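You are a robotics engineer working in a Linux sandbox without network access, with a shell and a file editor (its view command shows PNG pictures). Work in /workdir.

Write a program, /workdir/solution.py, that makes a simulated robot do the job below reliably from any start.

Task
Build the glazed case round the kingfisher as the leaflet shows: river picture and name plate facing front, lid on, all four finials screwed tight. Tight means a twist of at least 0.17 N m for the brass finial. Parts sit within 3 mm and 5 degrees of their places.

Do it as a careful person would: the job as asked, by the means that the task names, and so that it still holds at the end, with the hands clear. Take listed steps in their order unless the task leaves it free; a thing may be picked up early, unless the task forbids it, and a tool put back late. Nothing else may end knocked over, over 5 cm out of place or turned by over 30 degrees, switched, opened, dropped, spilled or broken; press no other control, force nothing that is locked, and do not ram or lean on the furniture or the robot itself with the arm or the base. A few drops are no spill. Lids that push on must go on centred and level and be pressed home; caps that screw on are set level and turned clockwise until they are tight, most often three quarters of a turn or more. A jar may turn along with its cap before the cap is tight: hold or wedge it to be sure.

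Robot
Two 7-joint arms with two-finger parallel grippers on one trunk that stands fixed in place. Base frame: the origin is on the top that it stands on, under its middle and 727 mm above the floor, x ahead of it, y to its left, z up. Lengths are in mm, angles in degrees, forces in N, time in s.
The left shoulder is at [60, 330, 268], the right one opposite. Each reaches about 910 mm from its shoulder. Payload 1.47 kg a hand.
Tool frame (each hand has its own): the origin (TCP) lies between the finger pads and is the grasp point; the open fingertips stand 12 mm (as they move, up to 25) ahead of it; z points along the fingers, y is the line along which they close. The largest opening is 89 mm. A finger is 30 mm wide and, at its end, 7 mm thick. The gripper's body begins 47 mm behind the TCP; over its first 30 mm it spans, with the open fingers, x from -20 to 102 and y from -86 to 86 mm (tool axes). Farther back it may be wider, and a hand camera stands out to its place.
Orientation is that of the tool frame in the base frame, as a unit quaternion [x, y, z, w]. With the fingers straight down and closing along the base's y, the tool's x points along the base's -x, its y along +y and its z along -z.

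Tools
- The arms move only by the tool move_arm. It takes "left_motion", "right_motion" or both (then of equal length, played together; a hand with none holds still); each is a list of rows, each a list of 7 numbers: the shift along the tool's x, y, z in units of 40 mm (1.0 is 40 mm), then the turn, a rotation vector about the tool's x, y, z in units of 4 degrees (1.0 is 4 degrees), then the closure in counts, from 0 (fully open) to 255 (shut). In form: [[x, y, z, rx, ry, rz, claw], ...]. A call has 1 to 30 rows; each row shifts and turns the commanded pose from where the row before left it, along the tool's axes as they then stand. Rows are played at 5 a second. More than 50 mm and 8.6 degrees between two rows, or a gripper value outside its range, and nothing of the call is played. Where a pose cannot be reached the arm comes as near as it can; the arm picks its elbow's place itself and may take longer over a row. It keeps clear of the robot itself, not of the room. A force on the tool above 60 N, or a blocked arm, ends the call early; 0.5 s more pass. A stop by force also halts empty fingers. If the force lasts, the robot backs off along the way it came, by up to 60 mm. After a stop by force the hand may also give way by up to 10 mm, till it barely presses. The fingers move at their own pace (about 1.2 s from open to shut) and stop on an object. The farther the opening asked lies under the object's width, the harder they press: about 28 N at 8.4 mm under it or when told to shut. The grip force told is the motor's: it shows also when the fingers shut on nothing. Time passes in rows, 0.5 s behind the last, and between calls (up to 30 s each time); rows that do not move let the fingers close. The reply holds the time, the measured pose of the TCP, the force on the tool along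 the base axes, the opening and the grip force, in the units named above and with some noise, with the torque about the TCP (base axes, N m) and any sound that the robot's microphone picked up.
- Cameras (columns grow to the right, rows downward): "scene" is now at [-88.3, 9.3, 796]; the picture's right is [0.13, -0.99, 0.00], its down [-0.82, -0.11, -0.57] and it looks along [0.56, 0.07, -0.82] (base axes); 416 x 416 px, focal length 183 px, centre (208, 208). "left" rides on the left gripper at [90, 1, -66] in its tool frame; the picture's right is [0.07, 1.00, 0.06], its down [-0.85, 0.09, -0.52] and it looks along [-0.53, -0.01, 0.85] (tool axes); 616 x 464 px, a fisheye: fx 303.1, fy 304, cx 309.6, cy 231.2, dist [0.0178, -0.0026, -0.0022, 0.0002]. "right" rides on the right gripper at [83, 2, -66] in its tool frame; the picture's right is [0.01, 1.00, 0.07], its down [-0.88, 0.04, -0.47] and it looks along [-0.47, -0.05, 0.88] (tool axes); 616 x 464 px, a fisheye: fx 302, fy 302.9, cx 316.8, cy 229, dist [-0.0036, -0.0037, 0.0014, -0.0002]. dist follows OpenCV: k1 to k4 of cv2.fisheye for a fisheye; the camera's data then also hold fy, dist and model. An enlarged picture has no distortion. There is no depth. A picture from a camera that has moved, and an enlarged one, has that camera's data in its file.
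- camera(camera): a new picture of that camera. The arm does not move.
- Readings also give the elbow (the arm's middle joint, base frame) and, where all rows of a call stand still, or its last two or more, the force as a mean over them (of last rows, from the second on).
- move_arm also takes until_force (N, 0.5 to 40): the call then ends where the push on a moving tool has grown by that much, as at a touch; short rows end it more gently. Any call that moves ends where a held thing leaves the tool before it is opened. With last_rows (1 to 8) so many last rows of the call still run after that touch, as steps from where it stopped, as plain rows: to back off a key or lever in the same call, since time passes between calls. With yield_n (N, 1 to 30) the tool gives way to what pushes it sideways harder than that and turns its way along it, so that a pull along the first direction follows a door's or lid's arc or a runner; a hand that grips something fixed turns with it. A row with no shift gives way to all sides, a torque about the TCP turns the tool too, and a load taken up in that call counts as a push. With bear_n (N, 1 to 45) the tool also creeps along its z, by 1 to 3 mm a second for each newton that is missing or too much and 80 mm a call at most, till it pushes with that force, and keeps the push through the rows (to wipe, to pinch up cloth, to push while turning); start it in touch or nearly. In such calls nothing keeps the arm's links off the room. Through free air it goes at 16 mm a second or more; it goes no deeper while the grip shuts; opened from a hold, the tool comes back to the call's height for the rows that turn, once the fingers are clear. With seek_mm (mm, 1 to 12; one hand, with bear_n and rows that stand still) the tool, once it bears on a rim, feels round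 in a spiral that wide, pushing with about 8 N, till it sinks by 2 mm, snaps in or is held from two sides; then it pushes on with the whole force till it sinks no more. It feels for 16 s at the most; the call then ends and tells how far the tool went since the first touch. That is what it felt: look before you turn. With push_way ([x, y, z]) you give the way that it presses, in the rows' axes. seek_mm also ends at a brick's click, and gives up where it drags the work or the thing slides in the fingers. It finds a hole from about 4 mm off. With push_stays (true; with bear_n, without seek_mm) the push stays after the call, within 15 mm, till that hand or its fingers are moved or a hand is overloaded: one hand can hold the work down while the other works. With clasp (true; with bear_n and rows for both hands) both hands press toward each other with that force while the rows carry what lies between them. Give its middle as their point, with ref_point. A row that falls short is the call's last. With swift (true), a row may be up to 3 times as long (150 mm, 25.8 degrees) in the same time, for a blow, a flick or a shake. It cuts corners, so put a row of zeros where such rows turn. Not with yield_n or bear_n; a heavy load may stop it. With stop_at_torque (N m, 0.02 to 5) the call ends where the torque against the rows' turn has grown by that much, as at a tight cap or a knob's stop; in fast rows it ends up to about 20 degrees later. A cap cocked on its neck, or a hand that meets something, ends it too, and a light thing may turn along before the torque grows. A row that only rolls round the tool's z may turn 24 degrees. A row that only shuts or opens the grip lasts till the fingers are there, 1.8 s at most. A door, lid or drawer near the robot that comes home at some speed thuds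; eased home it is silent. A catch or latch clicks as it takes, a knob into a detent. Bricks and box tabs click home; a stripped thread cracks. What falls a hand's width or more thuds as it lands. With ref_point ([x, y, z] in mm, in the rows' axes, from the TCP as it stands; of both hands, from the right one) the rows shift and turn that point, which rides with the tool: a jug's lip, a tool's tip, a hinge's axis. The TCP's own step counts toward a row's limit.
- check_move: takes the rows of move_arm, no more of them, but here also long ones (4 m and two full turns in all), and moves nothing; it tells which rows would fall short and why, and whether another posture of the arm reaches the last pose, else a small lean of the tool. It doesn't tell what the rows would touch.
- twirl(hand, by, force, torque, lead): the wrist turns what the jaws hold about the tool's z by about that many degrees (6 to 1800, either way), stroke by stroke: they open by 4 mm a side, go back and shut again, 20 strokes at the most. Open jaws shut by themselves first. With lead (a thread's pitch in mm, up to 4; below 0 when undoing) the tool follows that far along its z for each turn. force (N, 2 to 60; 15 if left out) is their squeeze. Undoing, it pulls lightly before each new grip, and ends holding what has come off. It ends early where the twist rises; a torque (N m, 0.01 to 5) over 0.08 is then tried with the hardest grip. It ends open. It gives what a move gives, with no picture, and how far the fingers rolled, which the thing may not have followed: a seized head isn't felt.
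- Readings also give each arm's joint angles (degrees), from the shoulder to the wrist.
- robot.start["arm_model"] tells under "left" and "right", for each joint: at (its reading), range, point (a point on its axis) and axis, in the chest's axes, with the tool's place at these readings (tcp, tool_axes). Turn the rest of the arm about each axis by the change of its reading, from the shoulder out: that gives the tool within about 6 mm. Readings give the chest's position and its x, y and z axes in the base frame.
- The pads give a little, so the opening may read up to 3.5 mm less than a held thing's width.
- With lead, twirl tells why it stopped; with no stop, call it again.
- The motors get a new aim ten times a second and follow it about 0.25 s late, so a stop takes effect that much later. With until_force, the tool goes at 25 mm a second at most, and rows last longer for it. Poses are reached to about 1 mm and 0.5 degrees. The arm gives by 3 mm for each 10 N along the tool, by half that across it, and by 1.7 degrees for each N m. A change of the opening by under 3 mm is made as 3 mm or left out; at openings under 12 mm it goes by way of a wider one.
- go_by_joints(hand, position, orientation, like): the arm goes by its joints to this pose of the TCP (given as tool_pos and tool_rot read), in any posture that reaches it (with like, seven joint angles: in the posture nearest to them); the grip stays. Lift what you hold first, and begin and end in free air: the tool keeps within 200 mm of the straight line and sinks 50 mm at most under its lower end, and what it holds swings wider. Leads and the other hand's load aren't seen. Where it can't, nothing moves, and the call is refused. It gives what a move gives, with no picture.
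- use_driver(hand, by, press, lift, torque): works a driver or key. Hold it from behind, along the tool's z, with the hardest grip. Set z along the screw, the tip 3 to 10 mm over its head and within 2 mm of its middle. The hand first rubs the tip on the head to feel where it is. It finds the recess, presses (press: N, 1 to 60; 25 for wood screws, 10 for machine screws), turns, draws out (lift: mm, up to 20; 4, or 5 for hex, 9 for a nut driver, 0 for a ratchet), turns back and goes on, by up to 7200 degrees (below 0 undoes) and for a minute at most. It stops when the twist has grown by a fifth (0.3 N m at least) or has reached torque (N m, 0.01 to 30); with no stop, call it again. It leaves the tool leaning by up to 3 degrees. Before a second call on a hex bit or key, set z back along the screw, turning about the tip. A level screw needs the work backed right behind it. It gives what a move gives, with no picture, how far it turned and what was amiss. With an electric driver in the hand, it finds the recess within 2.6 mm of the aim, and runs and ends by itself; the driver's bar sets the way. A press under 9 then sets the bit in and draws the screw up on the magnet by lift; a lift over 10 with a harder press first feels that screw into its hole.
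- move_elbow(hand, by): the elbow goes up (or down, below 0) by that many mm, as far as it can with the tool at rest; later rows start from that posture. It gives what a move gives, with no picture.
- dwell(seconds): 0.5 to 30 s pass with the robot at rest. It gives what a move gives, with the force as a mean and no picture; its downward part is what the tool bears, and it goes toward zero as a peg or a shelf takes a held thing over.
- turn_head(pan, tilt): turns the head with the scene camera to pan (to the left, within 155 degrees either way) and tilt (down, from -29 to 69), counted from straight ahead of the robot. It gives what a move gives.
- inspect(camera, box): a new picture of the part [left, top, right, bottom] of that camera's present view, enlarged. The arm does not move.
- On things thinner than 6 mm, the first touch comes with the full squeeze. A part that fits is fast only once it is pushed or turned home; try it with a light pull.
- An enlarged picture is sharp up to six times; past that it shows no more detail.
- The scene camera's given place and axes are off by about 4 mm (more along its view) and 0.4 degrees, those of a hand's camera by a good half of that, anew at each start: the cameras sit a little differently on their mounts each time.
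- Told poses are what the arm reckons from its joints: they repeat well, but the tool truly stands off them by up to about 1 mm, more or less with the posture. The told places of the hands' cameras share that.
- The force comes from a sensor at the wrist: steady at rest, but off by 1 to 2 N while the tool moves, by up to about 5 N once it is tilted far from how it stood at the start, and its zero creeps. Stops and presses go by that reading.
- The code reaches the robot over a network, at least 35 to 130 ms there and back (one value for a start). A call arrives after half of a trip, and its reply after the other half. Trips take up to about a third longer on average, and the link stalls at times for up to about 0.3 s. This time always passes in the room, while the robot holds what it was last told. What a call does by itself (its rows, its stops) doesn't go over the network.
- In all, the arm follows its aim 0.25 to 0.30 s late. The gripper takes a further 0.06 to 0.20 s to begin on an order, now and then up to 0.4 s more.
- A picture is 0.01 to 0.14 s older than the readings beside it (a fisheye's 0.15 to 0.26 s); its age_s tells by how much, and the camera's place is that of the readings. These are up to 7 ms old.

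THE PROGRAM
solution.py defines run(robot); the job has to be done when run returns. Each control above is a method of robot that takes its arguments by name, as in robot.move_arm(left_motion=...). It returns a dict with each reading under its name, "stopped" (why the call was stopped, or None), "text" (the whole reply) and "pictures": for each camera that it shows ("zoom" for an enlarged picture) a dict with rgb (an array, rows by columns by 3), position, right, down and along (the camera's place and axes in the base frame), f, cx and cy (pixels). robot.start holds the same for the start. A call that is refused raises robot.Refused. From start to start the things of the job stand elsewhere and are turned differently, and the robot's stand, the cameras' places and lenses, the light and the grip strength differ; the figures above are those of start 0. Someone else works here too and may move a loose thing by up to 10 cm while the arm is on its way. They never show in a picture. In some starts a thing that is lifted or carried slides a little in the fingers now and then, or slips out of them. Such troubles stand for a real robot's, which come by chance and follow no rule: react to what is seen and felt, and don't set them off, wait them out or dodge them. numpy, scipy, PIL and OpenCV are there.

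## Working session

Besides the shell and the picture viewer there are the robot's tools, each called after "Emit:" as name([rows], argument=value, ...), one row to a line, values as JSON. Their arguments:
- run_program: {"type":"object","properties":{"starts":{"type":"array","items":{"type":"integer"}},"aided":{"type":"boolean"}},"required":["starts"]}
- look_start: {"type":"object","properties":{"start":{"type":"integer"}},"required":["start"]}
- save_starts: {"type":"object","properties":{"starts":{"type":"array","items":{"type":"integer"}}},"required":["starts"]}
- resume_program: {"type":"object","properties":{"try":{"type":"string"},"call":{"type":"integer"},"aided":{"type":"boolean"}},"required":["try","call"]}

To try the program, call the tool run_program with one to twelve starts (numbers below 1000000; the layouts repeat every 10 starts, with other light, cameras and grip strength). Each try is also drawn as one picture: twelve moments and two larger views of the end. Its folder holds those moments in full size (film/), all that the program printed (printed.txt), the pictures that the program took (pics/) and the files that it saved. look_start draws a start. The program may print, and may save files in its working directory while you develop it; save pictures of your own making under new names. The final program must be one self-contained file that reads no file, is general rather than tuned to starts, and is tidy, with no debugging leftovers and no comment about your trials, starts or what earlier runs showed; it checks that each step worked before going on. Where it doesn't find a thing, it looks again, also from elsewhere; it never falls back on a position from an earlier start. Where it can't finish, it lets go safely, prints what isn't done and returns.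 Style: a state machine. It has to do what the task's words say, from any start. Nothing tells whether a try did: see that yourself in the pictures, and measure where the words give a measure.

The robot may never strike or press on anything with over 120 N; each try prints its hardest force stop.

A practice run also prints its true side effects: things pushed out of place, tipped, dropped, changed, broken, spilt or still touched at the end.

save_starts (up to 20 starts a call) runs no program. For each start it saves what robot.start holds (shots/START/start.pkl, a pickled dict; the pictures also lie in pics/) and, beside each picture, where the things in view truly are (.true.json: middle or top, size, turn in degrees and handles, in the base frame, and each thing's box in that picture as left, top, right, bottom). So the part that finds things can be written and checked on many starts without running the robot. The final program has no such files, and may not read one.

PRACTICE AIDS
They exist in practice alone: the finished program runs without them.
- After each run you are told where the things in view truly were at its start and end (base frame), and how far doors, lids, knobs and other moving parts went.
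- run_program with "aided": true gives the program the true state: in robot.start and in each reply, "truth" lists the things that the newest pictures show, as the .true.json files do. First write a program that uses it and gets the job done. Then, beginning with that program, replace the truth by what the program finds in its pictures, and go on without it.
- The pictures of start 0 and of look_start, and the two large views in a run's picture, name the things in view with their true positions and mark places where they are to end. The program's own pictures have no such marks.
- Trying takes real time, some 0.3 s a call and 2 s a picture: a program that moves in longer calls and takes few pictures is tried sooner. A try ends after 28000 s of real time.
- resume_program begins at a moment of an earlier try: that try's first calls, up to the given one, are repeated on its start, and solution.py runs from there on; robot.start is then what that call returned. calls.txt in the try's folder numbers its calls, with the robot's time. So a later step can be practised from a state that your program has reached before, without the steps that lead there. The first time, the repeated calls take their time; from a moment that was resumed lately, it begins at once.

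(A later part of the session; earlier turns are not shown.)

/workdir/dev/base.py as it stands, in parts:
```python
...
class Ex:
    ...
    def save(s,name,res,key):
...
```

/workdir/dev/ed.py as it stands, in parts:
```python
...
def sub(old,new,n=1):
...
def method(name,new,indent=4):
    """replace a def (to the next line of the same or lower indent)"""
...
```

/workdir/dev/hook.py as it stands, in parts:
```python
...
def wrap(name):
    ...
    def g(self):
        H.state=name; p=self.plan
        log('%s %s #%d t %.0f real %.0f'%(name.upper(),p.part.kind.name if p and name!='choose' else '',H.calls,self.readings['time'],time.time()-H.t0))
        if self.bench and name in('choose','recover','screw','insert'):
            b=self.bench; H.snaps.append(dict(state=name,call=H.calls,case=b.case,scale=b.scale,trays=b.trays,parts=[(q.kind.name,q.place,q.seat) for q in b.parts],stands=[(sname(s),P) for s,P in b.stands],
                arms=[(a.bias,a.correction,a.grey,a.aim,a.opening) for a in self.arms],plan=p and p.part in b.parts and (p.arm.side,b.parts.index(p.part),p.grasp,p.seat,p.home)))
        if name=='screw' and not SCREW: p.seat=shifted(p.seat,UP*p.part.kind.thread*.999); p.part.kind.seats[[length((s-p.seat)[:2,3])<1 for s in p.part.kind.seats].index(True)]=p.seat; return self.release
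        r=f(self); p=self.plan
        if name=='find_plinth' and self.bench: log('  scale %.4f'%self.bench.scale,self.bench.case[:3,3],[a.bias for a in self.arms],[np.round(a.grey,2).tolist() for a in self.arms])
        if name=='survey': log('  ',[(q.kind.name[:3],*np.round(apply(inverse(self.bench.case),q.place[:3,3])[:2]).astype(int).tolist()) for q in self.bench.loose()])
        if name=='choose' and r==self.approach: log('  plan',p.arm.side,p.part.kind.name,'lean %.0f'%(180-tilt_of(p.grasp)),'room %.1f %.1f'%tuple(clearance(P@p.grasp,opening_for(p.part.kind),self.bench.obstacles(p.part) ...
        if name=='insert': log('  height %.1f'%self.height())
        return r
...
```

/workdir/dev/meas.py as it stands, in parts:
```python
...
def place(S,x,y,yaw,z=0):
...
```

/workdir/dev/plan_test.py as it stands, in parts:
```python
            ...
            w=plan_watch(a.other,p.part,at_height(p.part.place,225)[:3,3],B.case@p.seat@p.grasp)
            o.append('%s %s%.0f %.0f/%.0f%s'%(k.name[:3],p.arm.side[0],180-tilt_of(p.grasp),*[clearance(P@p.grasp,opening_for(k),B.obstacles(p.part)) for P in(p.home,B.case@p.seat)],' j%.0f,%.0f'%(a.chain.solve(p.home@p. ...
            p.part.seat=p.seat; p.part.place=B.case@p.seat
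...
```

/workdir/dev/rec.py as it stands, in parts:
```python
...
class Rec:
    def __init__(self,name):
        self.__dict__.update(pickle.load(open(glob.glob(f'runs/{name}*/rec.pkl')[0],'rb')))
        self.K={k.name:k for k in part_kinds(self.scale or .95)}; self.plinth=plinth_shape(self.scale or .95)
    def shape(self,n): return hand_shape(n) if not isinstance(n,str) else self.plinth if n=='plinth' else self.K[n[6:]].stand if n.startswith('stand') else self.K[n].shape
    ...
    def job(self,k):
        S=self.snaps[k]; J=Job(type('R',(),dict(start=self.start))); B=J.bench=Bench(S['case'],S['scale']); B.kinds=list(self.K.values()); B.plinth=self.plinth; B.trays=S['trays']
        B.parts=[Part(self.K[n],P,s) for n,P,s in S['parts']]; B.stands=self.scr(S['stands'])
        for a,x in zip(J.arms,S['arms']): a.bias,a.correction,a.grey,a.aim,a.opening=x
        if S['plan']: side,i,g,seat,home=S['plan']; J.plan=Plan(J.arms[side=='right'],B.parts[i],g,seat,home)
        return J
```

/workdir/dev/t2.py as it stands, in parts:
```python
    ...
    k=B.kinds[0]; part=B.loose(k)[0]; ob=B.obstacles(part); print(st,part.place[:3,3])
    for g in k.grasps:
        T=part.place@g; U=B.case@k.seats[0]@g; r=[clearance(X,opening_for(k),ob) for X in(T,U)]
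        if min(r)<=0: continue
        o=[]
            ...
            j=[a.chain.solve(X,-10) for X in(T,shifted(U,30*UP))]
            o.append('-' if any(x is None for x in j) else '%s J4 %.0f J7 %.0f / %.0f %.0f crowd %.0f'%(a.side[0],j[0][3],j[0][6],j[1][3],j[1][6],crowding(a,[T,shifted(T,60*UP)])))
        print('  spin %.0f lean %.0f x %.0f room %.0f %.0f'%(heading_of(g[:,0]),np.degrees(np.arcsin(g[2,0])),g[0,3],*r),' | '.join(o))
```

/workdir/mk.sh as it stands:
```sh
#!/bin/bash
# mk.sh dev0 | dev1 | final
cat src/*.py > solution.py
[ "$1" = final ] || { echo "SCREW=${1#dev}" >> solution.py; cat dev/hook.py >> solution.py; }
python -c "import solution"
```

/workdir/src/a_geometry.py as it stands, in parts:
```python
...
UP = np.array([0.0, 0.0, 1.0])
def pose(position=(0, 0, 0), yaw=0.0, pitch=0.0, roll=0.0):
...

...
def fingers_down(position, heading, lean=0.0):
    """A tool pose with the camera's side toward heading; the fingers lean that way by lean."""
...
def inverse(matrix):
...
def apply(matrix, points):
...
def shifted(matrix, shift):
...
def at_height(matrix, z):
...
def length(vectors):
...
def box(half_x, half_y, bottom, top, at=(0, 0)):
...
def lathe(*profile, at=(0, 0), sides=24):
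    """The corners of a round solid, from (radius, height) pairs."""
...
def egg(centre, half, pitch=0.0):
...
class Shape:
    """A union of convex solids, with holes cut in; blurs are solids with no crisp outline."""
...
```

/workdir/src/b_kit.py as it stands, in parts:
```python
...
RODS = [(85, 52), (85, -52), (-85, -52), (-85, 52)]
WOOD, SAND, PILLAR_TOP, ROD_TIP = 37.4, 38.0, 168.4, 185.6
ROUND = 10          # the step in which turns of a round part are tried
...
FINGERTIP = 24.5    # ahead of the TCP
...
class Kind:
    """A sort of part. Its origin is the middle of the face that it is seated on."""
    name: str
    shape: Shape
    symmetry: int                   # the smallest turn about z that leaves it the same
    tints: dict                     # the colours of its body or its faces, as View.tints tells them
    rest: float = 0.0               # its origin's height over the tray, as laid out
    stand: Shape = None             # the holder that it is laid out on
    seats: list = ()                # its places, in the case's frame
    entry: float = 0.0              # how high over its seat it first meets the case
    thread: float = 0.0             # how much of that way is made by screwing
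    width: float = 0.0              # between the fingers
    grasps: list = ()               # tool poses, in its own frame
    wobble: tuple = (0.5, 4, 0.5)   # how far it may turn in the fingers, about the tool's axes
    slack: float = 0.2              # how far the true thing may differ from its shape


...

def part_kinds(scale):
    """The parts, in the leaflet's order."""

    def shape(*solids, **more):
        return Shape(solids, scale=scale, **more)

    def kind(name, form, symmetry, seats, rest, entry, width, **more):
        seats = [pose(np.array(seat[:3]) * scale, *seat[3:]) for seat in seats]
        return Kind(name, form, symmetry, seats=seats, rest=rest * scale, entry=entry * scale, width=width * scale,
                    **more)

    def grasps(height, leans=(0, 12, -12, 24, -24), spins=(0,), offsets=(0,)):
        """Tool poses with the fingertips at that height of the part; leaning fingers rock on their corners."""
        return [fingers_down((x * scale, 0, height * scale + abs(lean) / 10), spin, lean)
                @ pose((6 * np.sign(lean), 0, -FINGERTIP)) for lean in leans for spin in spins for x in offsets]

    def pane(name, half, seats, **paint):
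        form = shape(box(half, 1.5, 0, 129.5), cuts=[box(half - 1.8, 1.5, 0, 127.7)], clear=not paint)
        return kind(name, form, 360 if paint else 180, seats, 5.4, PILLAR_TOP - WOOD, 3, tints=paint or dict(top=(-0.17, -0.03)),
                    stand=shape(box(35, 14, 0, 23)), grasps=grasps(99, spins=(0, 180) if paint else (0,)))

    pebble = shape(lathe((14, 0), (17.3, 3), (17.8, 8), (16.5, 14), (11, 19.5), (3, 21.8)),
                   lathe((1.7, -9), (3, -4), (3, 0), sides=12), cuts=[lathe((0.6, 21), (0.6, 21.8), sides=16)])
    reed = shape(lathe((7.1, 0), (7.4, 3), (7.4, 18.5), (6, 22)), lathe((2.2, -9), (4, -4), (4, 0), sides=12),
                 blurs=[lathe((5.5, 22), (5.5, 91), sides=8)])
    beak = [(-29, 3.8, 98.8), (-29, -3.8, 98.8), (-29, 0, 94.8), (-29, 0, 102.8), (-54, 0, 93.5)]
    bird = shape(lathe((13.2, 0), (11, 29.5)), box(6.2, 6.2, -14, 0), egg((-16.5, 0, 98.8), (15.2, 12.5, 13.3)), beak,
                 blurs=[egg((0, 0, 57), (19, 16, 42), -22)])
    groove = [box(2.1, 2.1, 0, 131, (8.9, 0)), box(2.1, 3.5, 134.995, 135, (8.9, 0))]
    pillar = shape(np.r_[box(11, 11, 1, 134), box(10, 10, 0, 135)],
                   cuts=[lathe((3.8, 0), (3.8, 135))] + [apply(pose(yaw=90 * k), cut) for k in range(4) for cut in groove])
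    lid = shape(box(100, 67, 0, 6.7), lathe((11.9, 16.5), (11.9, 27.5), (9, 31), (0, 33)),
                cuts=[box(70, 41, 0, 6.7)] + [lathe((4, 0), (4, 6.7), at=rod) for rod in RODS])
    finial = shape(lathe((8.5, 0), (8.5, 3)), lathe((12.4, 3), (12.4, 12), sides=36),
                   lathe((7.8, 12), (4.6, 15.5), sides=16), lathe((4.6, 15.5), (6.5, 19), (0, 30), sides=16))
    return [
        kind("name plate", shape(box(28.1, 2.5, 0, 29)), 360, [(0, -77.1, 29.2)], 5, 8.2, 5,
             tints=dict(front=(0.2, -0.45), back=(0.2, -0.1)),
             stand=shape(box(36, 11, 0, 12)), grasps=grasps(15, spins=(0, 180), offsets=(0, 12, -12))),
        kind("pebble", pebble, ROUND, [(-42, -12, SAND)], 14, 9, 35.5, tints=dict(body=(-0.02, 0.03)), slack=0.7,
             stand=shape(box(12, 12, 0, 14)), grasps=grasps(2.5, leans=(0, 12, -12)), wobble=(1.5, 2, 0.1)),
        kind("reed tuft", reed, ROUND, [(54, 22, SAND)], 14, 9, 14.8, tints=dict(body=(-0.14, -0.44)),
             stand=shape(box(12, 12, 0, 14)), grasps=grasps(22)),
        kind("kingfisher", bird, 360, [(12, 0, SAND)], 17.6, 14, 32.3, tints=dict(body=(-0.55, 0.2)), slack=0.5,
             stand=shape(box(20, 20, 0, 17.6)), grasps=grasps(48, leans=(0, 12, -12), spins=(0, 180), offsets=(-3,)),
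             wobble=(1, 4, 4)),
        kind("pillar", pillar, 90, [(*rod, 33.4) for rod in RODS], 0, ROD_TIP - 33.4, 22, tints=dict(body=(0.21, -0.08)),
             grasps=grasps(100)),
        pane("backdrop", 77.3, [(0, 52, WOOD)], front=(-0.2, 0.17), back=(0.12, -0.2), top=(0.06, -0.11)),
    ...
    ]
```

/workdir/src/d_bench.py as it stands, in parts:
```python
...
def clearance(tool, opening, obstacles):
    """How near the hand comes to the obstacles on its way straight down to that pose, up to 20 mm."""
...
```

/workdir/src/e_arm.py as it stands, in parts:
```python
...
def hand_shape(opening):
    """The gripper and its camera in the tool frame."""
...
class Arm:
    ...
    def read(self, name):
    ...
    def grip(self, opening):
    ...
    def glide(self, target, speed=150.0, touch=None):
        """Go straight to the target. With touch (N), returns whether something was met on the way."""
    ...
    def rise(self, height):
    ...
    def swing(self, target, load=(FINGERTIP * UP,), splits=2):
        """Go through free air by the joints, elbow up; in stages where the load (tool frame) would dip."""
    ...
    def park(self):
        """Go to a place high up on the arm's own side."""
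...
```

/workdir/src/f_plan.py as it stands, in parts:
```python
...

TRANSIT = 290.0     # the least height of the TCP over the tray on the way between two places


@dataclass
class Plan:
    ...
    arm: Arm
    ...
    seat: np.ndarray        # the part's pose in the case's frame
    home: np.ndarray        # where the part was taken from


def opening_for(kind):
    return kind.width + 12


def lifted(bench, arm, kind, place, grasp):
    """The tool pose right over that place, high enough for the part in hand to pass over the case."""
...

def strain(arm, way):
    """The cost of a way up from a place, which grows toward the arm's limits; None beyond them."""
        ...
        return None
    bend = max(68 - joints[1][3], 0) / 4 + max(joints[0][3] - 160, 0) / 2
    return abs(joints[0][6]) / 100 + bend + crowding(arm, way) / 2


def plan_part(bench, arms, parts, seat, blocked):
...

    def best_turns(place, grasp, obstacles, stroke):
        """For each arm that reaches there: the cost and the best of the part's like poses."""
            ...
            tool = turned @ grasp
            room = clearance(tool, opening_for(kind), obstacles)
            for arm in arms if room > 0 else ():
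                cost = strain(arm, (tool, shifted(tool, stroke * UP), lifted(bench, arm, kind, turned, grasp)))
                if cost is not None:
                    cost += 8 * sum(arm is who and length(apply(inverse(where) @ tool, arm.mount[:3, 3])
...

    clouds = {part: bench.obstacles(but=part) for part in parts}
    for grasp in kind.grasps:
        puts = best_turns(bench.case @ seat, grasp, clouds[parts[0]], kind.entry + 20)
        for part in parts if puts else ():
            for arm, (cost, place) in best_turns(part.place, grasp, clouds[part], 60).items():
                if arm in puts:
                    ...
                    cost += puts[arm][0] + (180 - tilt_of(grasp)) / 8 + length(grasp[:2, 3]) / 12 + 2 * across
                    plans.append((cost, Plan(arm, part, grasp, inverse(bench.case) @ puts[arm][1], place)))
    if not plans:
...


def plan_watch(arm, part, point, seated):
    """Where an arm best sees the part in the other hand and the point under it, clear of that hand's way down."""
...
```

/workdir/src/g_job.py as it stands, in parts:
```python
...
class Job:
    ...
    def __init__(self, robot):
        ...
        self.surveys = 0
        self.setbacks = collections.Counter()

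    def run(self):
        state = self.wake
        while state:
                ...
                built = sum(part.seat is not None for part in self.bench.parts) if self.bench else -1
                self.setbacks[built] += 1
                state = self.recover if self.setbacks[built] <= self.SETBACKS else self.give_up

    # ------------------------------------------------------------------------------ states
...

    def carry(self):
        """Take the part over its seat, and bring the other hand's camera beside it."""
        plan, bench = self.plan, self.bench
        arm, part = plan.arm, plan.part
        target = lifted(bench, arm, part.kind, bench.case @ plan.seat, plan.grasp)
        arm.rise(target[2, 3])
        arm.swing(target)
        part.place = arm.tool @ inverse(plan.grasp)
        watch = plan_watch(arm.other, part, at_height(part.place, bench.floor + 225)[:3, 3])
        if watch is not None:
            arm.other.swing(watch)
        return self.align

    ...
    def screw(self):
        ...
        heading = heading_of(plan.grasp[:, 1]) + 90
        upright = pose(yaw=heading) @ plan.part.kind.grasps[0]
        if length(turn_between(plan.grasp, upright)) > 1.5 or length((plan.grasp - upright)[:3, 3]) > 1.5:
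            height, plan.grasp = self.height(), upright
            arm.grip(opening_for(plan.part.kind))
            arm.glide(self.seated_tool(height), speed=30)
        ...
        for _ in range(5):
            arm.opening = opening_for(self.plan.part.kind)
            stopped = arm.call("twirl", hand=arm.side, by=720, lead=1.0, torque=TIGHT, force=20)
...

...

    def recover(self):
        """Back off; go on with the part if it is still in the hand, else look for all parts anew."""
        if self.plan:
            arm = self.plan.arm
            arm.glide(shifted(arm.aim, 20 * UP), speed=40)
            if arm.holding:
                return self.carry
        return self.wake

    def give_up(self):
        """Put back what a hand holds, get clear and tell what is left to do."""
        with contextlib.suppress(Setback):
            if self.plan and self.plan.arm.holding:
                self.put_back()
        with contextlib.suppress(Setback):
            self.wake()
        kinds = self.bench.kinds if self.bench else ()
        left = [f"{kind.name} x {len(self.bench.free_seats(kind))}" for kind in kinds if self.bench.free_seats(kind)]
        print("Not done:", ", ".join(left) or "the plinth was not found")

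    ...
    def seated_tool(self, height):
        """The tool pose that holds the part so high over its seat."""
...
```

```bash
cd /workdir && cat > dev/t.py <<'E'
exec(open('dev/ed.py').read())
sub('''    width: float = 0.0              # between the fingers
    grasps: list = ()               # tool poses, in its own frame
''','''    grasps: list = ()               # pairs of a tool pose in its own frame and the width between the fingers
''')
method('part_kinds','''
def part_kinds(scale):
    """The parts, in the leaflet's order."""

    def shape(*solids, **more):
        return Shape(solids, scale=scale, **more)

    def kind(name, form, symmetry, seats, rest, entry, **more):
        seats = [pose(np.array(seat[:3]) * scale, *seat[3:]) for seat in seats]
        return Kind(name, form, symmetry, seats=seats, rest=rest * scale, entry=entry * scale, **more)

    def grasps(width, height, most=24, spins=(0,), offsets=(0,)):
        """With the fingertips at that height of the part; fingers that lean, up to most, rock on their corners."""
        return [(fingers_down((x * scale, 0, height * scale + abs(lean) / 10), spin, lean)
                 @ pose((6 * np.sign(lean), 0, -FINGERTIP)), width * scale)
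                for lean in sorted(range(-most, most + 1, 12), key=abs) for spin in spins for x in offsets]

    def pane(name, half, seats, **paint):
        form = shape(box(half, 1.5, 0, 129.5), cuts=[box(half - 1.8, 1.5, 0, 127.7)], clear=not paint)
        return kind(name, form, 360 if paint else 180, seats, 5.4, PILLAR_TOP - WOOD,
                    tints=paint or dict(top=(-0.17, -0.03)), stand=shape(box(35, 14, 0, 23)),
                    grasps=grasps(3, 99, spins=(0, 180) if paint else (0,)))

    pebble = shape(lathe((14, 0), (17.3, 3), (17.8, 8), (16.5, 14), (11, 19.5), (3, 21.8)),
                   lathe((1.7, -9), (3, -4), (3, 0), sides=12), cuts=[lathe((0.6, 21), (0.6, 21.8), sides=16)])
    reed = shape(lathe((7.1, 0), (7.4, 3), (7.4, 18.5), (6, 22)), lathe((2.2, -9), (4, -4), (4, 0), sides=12),
                 blurs=[lathe((5.5, 22), (5.5, 91), sides=8)])
    beak = [(-29, 3.8, 98.8), (-29, -3.8, 98.8), (-29, 0, 94.8), (-29, 0, 102.8), (-54, 0, 93.5)]
    bird = shape(lathe((13.2, 0), (11, 29.5)), box(6.2, 6.2, -14, 0), egg((-16.5, 0, 98.8), (15.2, 12.5, 13.3)), beak,
                 blurs=[egg((0, 0, 57), (19, 16, 42), -22)])
    groove = [box(2.1, 2.1, 0, 131, (8.9, 0)), box(2.1, 3.5, 134.995, 135, (8.9, 0))]
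    grooves = [apply(pose(yaw=90 * k), cut) for k in range(4) for cut in groove]
    pillar = shape(np.r_[box(11, 11, 1, 134), box(10, 10, 0, 135)], cuts=[lathe((3.8, 0), (3.8, 135))] + grooves)
    lid = shape(box(100, 67, 0, 6.7), lathe((11.9, 16.5), (11.9, 27.5), (9, 31), (0, 33)),
                cuts=[box(70, 41, 0, 6.7)] + [lathe((4, 0), (4, 6.7), at=rod) for rod in RODS])
    finial = shape(lathe((8.5, 0), (8.5, 3)), lathe((12.4, 3), (12.4, 12), sides=36),
                   lathe((7.8, 12), (4.6, 15.5), sides=16), lathe((4.6, 15.5), (6.5, 19), (0, 30), sides=16))
    return [
        kind("name plate", shape(box(28.1, 2.5, 0, 29)), 360, [(0, -77.1, 29.2)], 5, 8.2,
             tints=dict(front=(0.2, -0.45), back=(0.2, -0.1)), stand=shape(box(36, 11, 0, 12)), wobble=(1, 4, 1.5),
             grasps=grasps(5, 15, 12, (0, 180), (0, 12, -12)) + grasps(56.2, 13, 36, (90, -90))),
        kind("pebble", pebble, ROUND, [(-42, -12, SAND)], 14, 9, tints=dict(body=(-0.02, 0.03)), slack=0.7,
             stand=shape(box(12, 12, 0, 14)), grasps=grasps(35.5, 2.5, 12), wobble=(1.5, 2, 0.1)),
        kind("reed tuft", reed, ROUND, [(54, 22, SAND)], 14, 9, tints=dict(body=(-0.14, -0.44)),
             stand=shape(box(12, 12, 0, 14)), grasps=grasps(14.8, 22)),
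        kind("kingfisher", bird, 360, [(12, 0, SAND)], 17.6, 14, tints=dict(body=(-0.55, 0.2)), slack=0.5,
             stand=shape(box(20, 20, 0, 17.6)), grasps=grasps(32.3, 48, 12, (0, 180), (-3,)), wobble=(1, 4, 4)),
        kind("pillar", pillar, 90, [(*rod, 33.4) for rod in RODS], 0, ROD_TIP - 33.4,
             tints=dict(body=(0.21, -0.08)), grasps=grasps(22, 100)),
        pane("backdrop", 77.3, [(0, 52, WOOD)], front=(-0.2, 0.17), back=(0.12, -0.2), top=(0.06, -0.11)),
        pane("wide pane", 77.3, [(0, -52, WOOD)]),
        pane("narrow pane", 44.3, [(85, 0, WOOD, 90), (-85, 0, WOOD, 90)]),
        kind("lid", lid, 180, [(0, 0, PILLAR_TOP)], 8, ROD_TIP - PILLAR_TOP, tints={}, wobble=(1, 3, 2),
             stand=shape(*[box(5, 40, 0, 8, (x, 0)) for x in (-50, 50)]),
             grasps=grasps(23.8, 14, spins=range(0, 180, 15))),
        kind("finial", finial, ROUND, [(*rod, 175.4) for rod in RODS], 0, ROD_TIP - 175.4, slack=0.3, thread=5.5,
             tints=dict(body=(0.15, -0.5)), grasps=grasps(25.5, 2.7), wobble=(0.5, 1.5, 0.1)),
    ]
''',0)
sub('''    home: np.ndarray        # where the part was taken from


def opening_for(kind):
    return kind.width + 12
''','''    home: np.ndarray        # where the part was taken from
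    width: float            # of the part, between the fingers

    @property
    def opening(self):
        return self.width + GAPE
''')
sub('''between two places
''','''between two places
GAPE = 12.0         # how much wider than a part the fingers open
''')
method('crowding','''
def crowding(arm, tools, opening):
    """How much nearer than the robot allows the hand comes to its own column and to the other arm's shoulder."""
    points = np.vstack([apply(tool, hand_shape(round(opening)).corners) for tool in tools])
    points = points[points[:, 2] < 420, :2]
    return sum(radius - length(points - owner.chain.shoulder[:2]).min(initial=radius)
               for owner, radius in ((arm, 85), (arm.other, 132)))
''',0)
sub('def strain(arm, way):','def strain(arm, way, opening):')
sub('''    bend = max(68 - joints[1][3], 0) / 4 + max(joints[0][3] - 160, 0) / 2
    return abs(joints[0][6]) / 100 + bend + crowding(arm, way) / 2
''','''    bend = max(68 - joints[1][3], 0) / 4 + max(joints[0][3] - 166, 0) / 2
    return abs(joints[0][6]) / 100 + bend + crowding(arm, way, opening)
''')
sub('def best_turns(place, grasp, obstacles, stroke):','def best_turns(place, grasp, opening, obstacles, stroke):')
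sub('''            room = clearance(tool, opening_for(kind), obstacles)
            for arm in arms if room > 0 else ():
                cost = strain(arm, (tool, shifted(tool, stroke * UP), lifted(bench, arm, kind, turned, grasp)))
''','''            room = clearance(tool, opening, obstacles)
            for arm in arms if room > 0 else ():
                way = tool, shifted(tool, stroke * UP), lifted(bench, arm, kind, turned, grasp)
                cost = strain(arm, way, opening)
''')
sub('''    for grasp in kind.grasps:
        puts = best_turns(bench.case @ seat, grasp, clouds''','''    for grasp, width in kind.grasps:
        puts = best_turns(bench.case @ seat, grasp, width + GAPE, clouds''')
sub('best_turns(part.place, grasp, clouds','best_turns(part.place, grasp, width + GAPE, clouds')
sub('puts[arm][1], place)))','puts[arm][1], place, width)))')
sub("opening_for(p.part.kind)","p.opening")
E
python dev/t.py; sed -i 's/opening_for(k)/p.opening/; s/crowding(a,\[p.home@p.grasp\])/crowding(a,[p.home@p.grasp],p.opening)/g' dev/plan_test.py
sed -i 's/for g in k.grasps:/for g,w in k.grasps[18:]:/; s/opening_for(k)/w+12/; s/60\*UP)\])/60*UP)],w+12)/; s/if min(r)<=0: continue/if min(r)<=-6: continue/' dev/t2.py; python dev/t2.py
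```

```text
21 [ 214.  -263.     7.1]
  spin 90 lean 0 x -0 room 20 8 l J4 91 J7 20 / 100 169 crowd 44 | -
  spin 90 lean -12 x -0 room 20 0 l J4 74 J7 17 / 113 165 crowd 39 | -
  spin 90 lean 12 x -0 room 9 19 l J4 105 J7 28 / 83 171 crowd 46 | -
  spin -90 lean 12 x 0 room -5 0 l J4 74 J7 -163 / 113 -15 crowd 39 | -
  spin 90 lean -24 x -0 room 20 0 - | r J4 178 J7 35 / 116 -64 crowd 0
  spin -90 lean 24 x 0 room 12 0 - | r J4 178 J7 -145 / 116 116 crowd 0
  spin 90 lean -36 x -0 room 20 7 - | r J4 170 J7 22 / 114 -53 crowd 0
  spin -90 lean 36 x 0 room 20 7 - | r J4 170 J7 -158 / 114 127 crowd 0
26 [ 223.   -270.      6.51]
  spin 90 lean 0 x -0 room -6 8 l J4 89 J7 24 / 101 172 crowd 36 | -
  spin 90 lean -12 x -0 room -3 -1 l J4 70 J7 20 / 114 169 crowd 29 | r J4 183 J7 49 / 120 -80 crowd 0
  spin 90 lean 12 x -0 room -6 18 l J4 102 J7 32 / 85 173 crowd 41 | -
  spin 90 lean -24 x -0 room 7 -1 - | r J4 175 J7 31 / 119 -65 crowd 0
  spin -90 lean 24 x 0 room 7 -1 - | r J4 175 J7 -149 / 119 115 crowd 0
  spin 90 lean -36 x -0 room 15 6 - | r J4 167 J7 20 / 117 -53 crowd 0
  spin -90 lean 36 x 0 room 15 6 - | r J4 167 J7 -160 / 117 127 crowd 0
23 [ 230.  -248.     4.1]
  spin 90 lean -12 x -0 room 0 0 l J4 78 J7 19 / 116 164 crowd 18 | r J4 181 J7 53 / 113 -79 crowd 0
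  spin -90 lean 12 x 0 room -6 0 l J4 78 J7 -161 / 116 -16 crowd 18 | r J4 181 J7 -127 / 113 101 crowd 0
  spin 90 lean -24 x -0 room 10 0 l J4 50 J7 18 / 127 150 crowd 9 | r J4 174 J7 34 / 112 -65 crowd 0
  spin -90 lean 24 x 0 room 10 0 l J4 50 J7 -162 / 127 -30 crowd 9 | r J4 174 J7 -146 / 112 115 crowd 0
  spin 90 lean -36 x -0 room 18 7 - | r J4 166 J7 22 / 109 -54 crowd 0
  spin -90 lean 36 x 0 room 18 7 - | r J4 166 J7 -158 / 109 126 crowd 0
```

```bash
cd /workdir && ls shots | tr '\n' ' '; python - <<'E'
import glob
from PIL import Image
import numpy as np
fs=[glob.glob(f'shots/{s}/pics/*scene.png') for s in (1,11,3,13,6,16,5,7)]
fs=[f[0] for f in fs if f]
M=Image.new('RGB',(4*400,2*400))
for k,f in enumerate(fs): M.paste(Image.open(f).crop((70,120,366,416)).resize((400,400),Image.LANCZOS),(k%4*400,k//4*400))
M.save('pics/m.png')
E
```

```text
0 1 10 11 12 13 15 16 17 18 19 2 3 5 6 7 8 9 
```

View /workdir/pics/m.png

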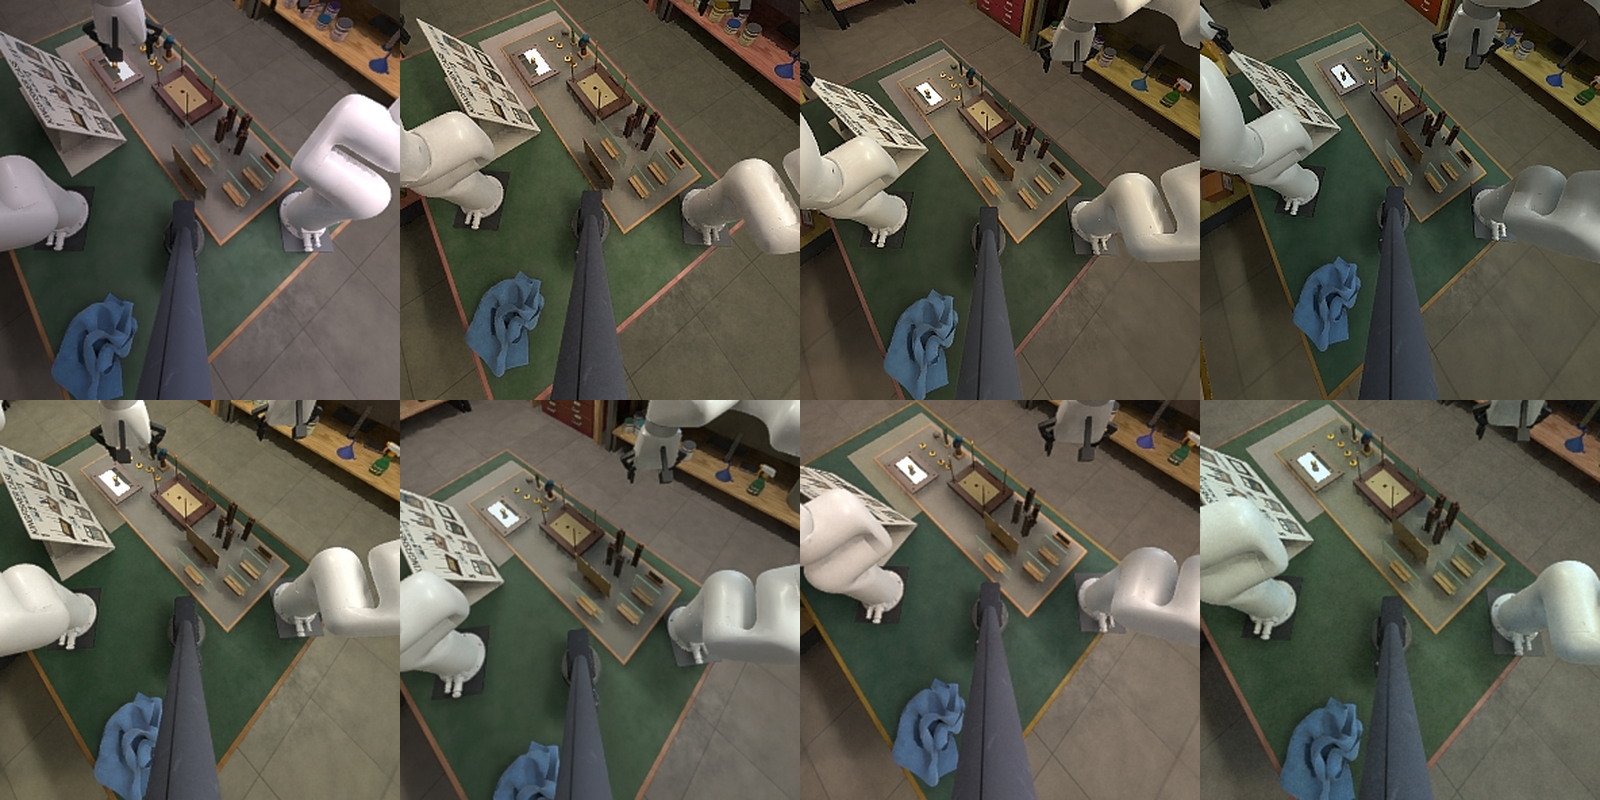

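```bash
cd /workdir && cat > dev/t.py <<'E'
exec(open('dev/ed.py').read())
s=open('src/g_job.py').read()
for o in('opening_for(kind)','opening_for(plan.part.kind)','opening_for(self.plan.part.kind)'): s=s.replace(o,'plan.opening')
s=s.replace('kind.width','plan.width').replace('plan.part.kind.grasps[0]','plan.part.kind.grasps[0][0]')
open('src/g_job.py','w').write(s)
sub('''        self.setbacks = collections.Counter()
''','''        self.setbacks = collections.Counter()
        self.trouble = None
        self.blocked = []
''')
sub('''                self.setbacks[built] += 1
''','''                self.setbacks[built] += 1
                self.trouble = setback
''')
method('carry','''
    def carry(self):
        """Take the part over its seat, and bring the other hand's camera beside it."""
        plan, bench = self.plan, self.bench
        arm, part = plan.arm, plan.part
        self.bring_over(bench.case @ plan.seat)
        watch = plan_watch(arm.other, part, at_height(part.place, bench.floor + 225)[:3, 3], self.seated_tool(0))
        if watch is not None:
            with contextlib.suppress(Blocked):
                arm.other.swing(watch)
        return self.align
''')
method('recover','''
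    def recover(self):
        """Back off; go on with the part if it is still in the hand, else look for all parts anew."""
        plan = self.plan
        if plan is None:
            return self.wake
        arm = plan.arm
        if arm.aim[2, 3] < self.bench.floor + TRANSIT - 20:
            arm.glide(shifted(arm.aim, 20 * UP), speed=40)
        if isinstance(self.trouble, Blocked):
            self.blocked.append((arm, self.seated_tool(0) if arm.holding else plan.home @ plan.grasp))
            if arm.holding:
                self.put_back()
        if arm.holding:
            return self.carry
        self.plan = None
        return self.wake
''')
method('put_back','''
    def bring_over(self, place):
        """Lift the part in hand and carry it over that place."""
        plan = self.plan
        arm, part = plan.arm, plan.part
        target = lifted(self.bench, arm, part.kind, place, plan.grasp)
        arm.rise(target[2, 3])
        arm.swing(target, apply(inverse(plan.grasp), part.kind.shape.corners))
        part.place = arm.tool @ inverse(plan.grasp)

    def put_back(self):
        plan, arm = self.plan, self.plan.arm
        arm.other.park()
        self.bring_over(plan.home)
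        arm.glide(shifted(plan.home @ plan.grasp, 30 * UP))
        arm.glide(shifted(plan.home @ plan.grasp, -2 * UP), touch=4)
        arm.grip(plan.opening)
''')
sub("p.grasp,p.seat,p.home)))","p.grasp,p.seat,p.home,p.width)))")
E
python dev/t.py; sed -i 's/side,i,g,seat,home=S/side,i,g,seat,home,w=S/; s/g,seat,home)$/g,seat,home,w)/' dev/rec.py; ./mk.sh dev0
```

```text
(no output)
```

Emit:
run_program(starts=[40,41,42,49], aided=true)

```text
start 40: the program ran to its end; ended at 1036 s after 816 calls; force stops 0; side effects: none; picture: runs/018_start40/film.png
truly, at the start (base frame, mm): case plinth middle [525.0, 31.0, 88.0], turned 58.0 degrees; grooved pillar middle [460.0, -137.0, 64.0], turned -18.0 degrees; grooved pillar middle [451.0, -173.0, 64.0], turned 106.0 degrees; grooved pillar middle [407.0, -124.0, 64.0], turned 135.0 degrees; grooved pillar middle [390.0, -159.0, 64.0], turned -119.0 degrees; painted backdrop middle [261.0, -78.0, 66.0], turned 58.0 degrees; narrow pane middle [263.0, -206.0, 66.0], turned 58.0 degrees; narrow pane middle [326.0, -246.0, 66.0], turned 58.0 degrees; wide pane middle [340.0, -84.0, 66.0], turned 58.0 degrees; kingfisher middle [666.0, 146.0, 63.0], turned 58.0 degrees; reed tuft middle [713.0, 221.0, 53.0], turned 19.0 degrees; river pebble middle [748.0, 276.0, 20.0], turned -65.0 degrees; kingfisher name plate middle [398.0, -286.0, 19.0], turned -122.0 degrees; case lid middle [551.0, 313.0, 24.0], turned 58.0 degrees; brass finial middle [596.0, 193.0, 14.0], turned 88.0 degrees; brass finial middle [631.0, 232.0, 14.0], turned -64.0 degrees
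truly, at the end (base frame, mm): case plinth middle [524.0, 31.0, 88.0], turned 57.0 degrees; grooved pillar middle [516.0, -58.0, 95.0], turned -34.0 degrees; grooved pillar middle [435.0, -5.0, 95.0], turned 148.0 degrees; grooved pillar middle [602.0, 76.0, 95.0], turned 147.0 degrees; grooved pillar middle [520.0, 128.0, 95.0], turned -30.0 degrees; painted backdrop middle [478.0, 61.0, 97.0], turned 57.0 degrees; narrow pane middle [561.0, 102.0, 97.0], turned 147.0 degrees; narrow pane middle [475.0, -31.0, 97.0], turned -33.0 degrees; wide pane middle [559.0, 9.0, 97.0], turned 58.0 degrees; kingfisher middle [516.0, 33.0, 82.0], turned 56.0 degrees; reed tuft middle [527.0, 88.0, 75.0], turned 180.0 degrees; river pebble middle [506.0, -4.0, 42.0], turned 134.0 degrees; kingfisher name plate middle [578.0, -3.0, 42.0], turned 57.0 degrees; case lid middle [519.0, 35.0, 173.0], turned 57.0 degrees; brass finial middle [434.0, -5.0, 183.0], turned -8.0 degrees; brass finial middle [516.0, -58.0, 183.0], turned -132.0 degrees
approach: the narrow pane is not where it was
The case is built and all four finials are tight.
sim 1036 real 1600

start 41: the program ran to its end; ended at 971 s after 786 calls; force stops 0; side effects: none; picture: runs/018_start41/film.png
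truly, at the start (base frame, mm): case plinth middle [451.0, -5.0, 92.0], turned 37.0 degrees; grooved pillar middle [331.0, -140.0, 67.0], turned 130.0 degrees; grooved pillar middle [302.0, -178.0, 67.0], turned -144.0 degrees; grooved pillar middle [291.0, -109.0, 67.0], turned 124.0 degrees; grooved pillar middle [248.0, -163.0, 67.0], turned -15.0 degrees; painted backdrop middle [159.0, -13.0, 69.0], turned 37.0 degrees; narrow pane middle [114.0, -137.0, 69.0], turned 37.0 degrees; narrow pane middle [160.0, -198.0, 69.0], turned 37.0 degrees; wide pane middle [232.0, -48.0, 69.0], turned 37.0 degrees; kingfisher middle [629.0, 54.0, 66.0], turned 37.0 degrees; reed tuft middle [701.0, 109.0, 56.0], turned -52.0 degrees; river pebble middle [755.0, 149.0, 22.0], turned -162.0 degrees; kingfisher name plate middle [214.0, -263.0, 21.0], turned -145.0 degrees; case lid middle [579.0, 256.0, 26.0], turned 37.0 degrees; brass finial middle [584.0, 98.0, 16.0], turned -129.0 degrees; brass finial middle [611.0, 125.0, 16.0], turned -34.0 degrees
truly, at the end (base frame, mm): case plinth middle [451.0, -4.0, 92.0], turned 37.0 degrees; grooved pillar middle [352.0, -7.0, 99.0], turned -143.0 degrees; grooved pillar middle [412.0, -87.0, 99.0], turned -145.0 degrees; grooved pillar middle [482.0, 90.0, 99.0], turned 37.0 degrees; grooved pillar middle [542.0, 11.0, 99.0], turned 37.0 degrees; painted backdrop middle [418.0, 41.0, 101.0], turned 37.0 degrees; narrow pane middle [512.0, 51.0, 101.0], turned 127.0 degrees; narrow pane middle [382.0, -47.0, 101.0], turned -53.0 degrees; wide pane middle [477.0, -38.0, 101.0], turned 37.0 degrees; kingfisher middle [444.0, 1.0, 85.0], turned 33.0 degrees; reed tuft middle [475.0, 49.0, 78.0], turned 88.0 degrees; river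 pebble middle [421.0, -32.0, 45.0], turned 42.0 degrees; kingfisher name plate middle [491.0, -57.0, 44.0], turned 37.0 degrees; case lid middle [447.0, 1.0, 179.0], turned 37.0 degrees; brass finial middle [352.0, -8.0, 190.0], turned -177.0 degrees; brass finial middle [412.0, -87.0, 190.0], turned -129.0 degrees
The case is built and all four finials are tight.
sim 971 real 1518

start 42: the program ran to its end; ended at 478 s after 322 calls; force stops 0; side effects: halcyon leaflet is still touched; picture: runs/018_start42/film.png
truly, at the start (base frame, mm): case plinth middle [535.0, -4.0, 88.0], turned 54.0 degrees; grooved pillar middle [451.0, -179.0, 64.0], turned -118.0 degrees; grooved pillar middle [418.0, -217.0, 64.0], turned 58.0 degrees; grooved pillar middle [422.0, -136.0, 64.0], turned 148.0 degrees; grooved pillar middle [386.0, -184.0, 64.0], turned 119.0 degrees; painted backdrop middle [343.0, -106.0, 66.0], turned 54.0 degrees; narrow pane middle [257.0, -222.0, 66.0], turned 54.0 degrees; narrow pane middle [317.0, -266.0, 66.0], turned 54.0 degrees; wide pane middle [264.0, -94.0, 66.0], turned 54.0 degrees; kingfisher middle [684.0, 100.0, 63.0], turned 54.0 degrees; reed tuft middle [736.0, 171.0, 53.0], turned 17.0 degrees; river pebble middle [775.0, 224.0, 20.0], turned 2.0 degrees; kingfisher name plate middle [385.0, -311.0, 19.0], turned -126.0 degrees; case lid middle [581.0, 275.0, 24.0], turned 54.0 degrees; brass finial middle [628.0, 126.0, 14.0], turned -109.0 degrees; brass finial middle [659.0, 172.0, 14.0], turned -97.0 degrees
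truly, at the end (base frame, mm): case plinth middle [535.0, -4.0, 88.0], turned 54.0 degrees; grooved pillar middle [451.0, -179.0, 64.0], turned -118.0 degrees; grooved pillar middle [418.0, -217.0, 64.0], turned 58.0 degrees; grooved pillar middle [422.0, -136.0, 64.0], turned 148.0 degrees; grooved pillar middle [386.0, -184.0, 64.0], turned 119.0 degrees; painted backdrop middle [342.0, -105.0, 66.0], turned 54.0 degrees; narrow pane middle [256.0, -222.0, 66.0], turned 54.0 degrees; narrow pane middle [316.0, -266.0, 66.0], turned 54.0 degrees; wide pane middle [264.0, -94.0, 66.0], turned 54.0 degrees; kingfisher middle [684.0, 100.0, 63.0], turned 54.0 degrees; reed tuft middle [736.0, 171.0, 53.0], turned 17.0 degrees; river pebble middle [707.0, 256.0, 15.0], turned 37.0 degrees; kingfisher name plate middle [587.0, -42.0, 42.0], turned 53.0 degrees; case lid middle [581.0, 275.0, 24.0], turned 54.0 degrees; brass finial middle [628.0, 126.0, 14.0], turned -109.0 degrees; brass finial middle [659.0, 172.0, 14.0], turned -97.0 degrees
carry: the part slipped out of the fingers
insert: the pebble does not find its way in
insert: the pebble sticks 3 mm over its seat
insert: the arm fell short
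recover: the arm fell short
pick: the fingers missed the pebble
Not done: pebble x 1, reed tuft x 1, kingfisher x 1, pillar x 4, backdrop x 1, wide pane x 1, narrow pane x 2, lid x 1, finial x 4
sim 478 real 692

start 49: the program ran to its end; ended at 1064 s after 820 calls; force stops 0; side effects: none; picture: runs/018_start49/film.png
truly, at the start (base frame, mm): case plinth middle [538.0, 124.0, 87.0], turned 76.0 degrees; grooved pillar middle [540.0, -74.0, 63.0], turned -115.0 degrees; grooved pillar middle [527.0, -143.0, 63.0], turned -13.0 degrees; grooved pillar middle [498.0, -53.0, 63.0], turned -87.0 degrees; grooved pillar middle [471.0, -99.0, 63.0], turned -39.0 degrees; painted backdrop middle [324.0, -63.0, 65.0], turned 76.0 degrees; narrow pane middle [366.0, -184.0, 65.0], turned 76.0 degrees; narrow pane middle [438.0, -201.0, 65.0], turned 76.0 degrees; wide pane middle [400.0, -44.0, 65.0], turned 76.0 degrees; kingfisher middle [635.0, 277.0, 62.0], turned 76.0 degrees; reed tuft middle [656.0, 363.0, 51.0], turned 155.0 degrees; river pebble middle [671.0, 426.0, 19.0], turned -143.0 degrees; kingfisher name plate middle [519.0, -216.0, 18.0], turned -104.0 degrees; case lid middle [473.0, 398.0, 22.0], turned 76.0 degrees; brass finial middle [578.0, 266.0, 13.0], turned -52.0 degrees; brass finial middle [573.0, 337.0, 13.0], turned 76.0 degrees
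truly, at the end (base frame, mm): case plinth middle [537.0, 124.0, 87.0], turned 76.0 degrees; grooved pillar middle [502.0, 215.0, 93.0], turned -103.0 degrees; grooved pillar middle [464.0, 61.0, 93.0], turned 75.0 degrees; grooved pillar middle [559.0, 38.0, 93.0], turned -14.0 degrees; grooved pillar middle [596.0, 192.0, 93.0], turned 77.0 degrees; painted backdrop middle [484.0, 138.0, 95.0], turned 76.0 degrees; narrow pane middle [549.0, 203.0, 95.0], turned 166.0 degrees; narrow pane middle [512.0, 50.0, 95.0], turned -13.0 degrees; wide pane middle [577.0, 115.0, 95.0], turned 76.0 degrees; kingfisher middle [529.0, 124.0, 80.0], turned 76.0 degrees; reed tuft middle [522.0, 180.0, 74.0], turned -6.0 degrees; river pebble middle [532.0, 85.0, 41.0], turned 179.0 degrees; kingfisher name plate middle [599.0, 110.0, 40.0], turned 76.0 degrees; case lid middle [531.0, 127.0, 171.0], turned 76.0 degrees; brass finial middle [465.0, 61.0, 181.0], turned -146.0 degrees; brass finial middle [559.0, 38.0, 181.0], turned 62.0 degrees
approach: the finial is not where it was
The case is built and all four finials are tight.
sim 1064 real 1640
```

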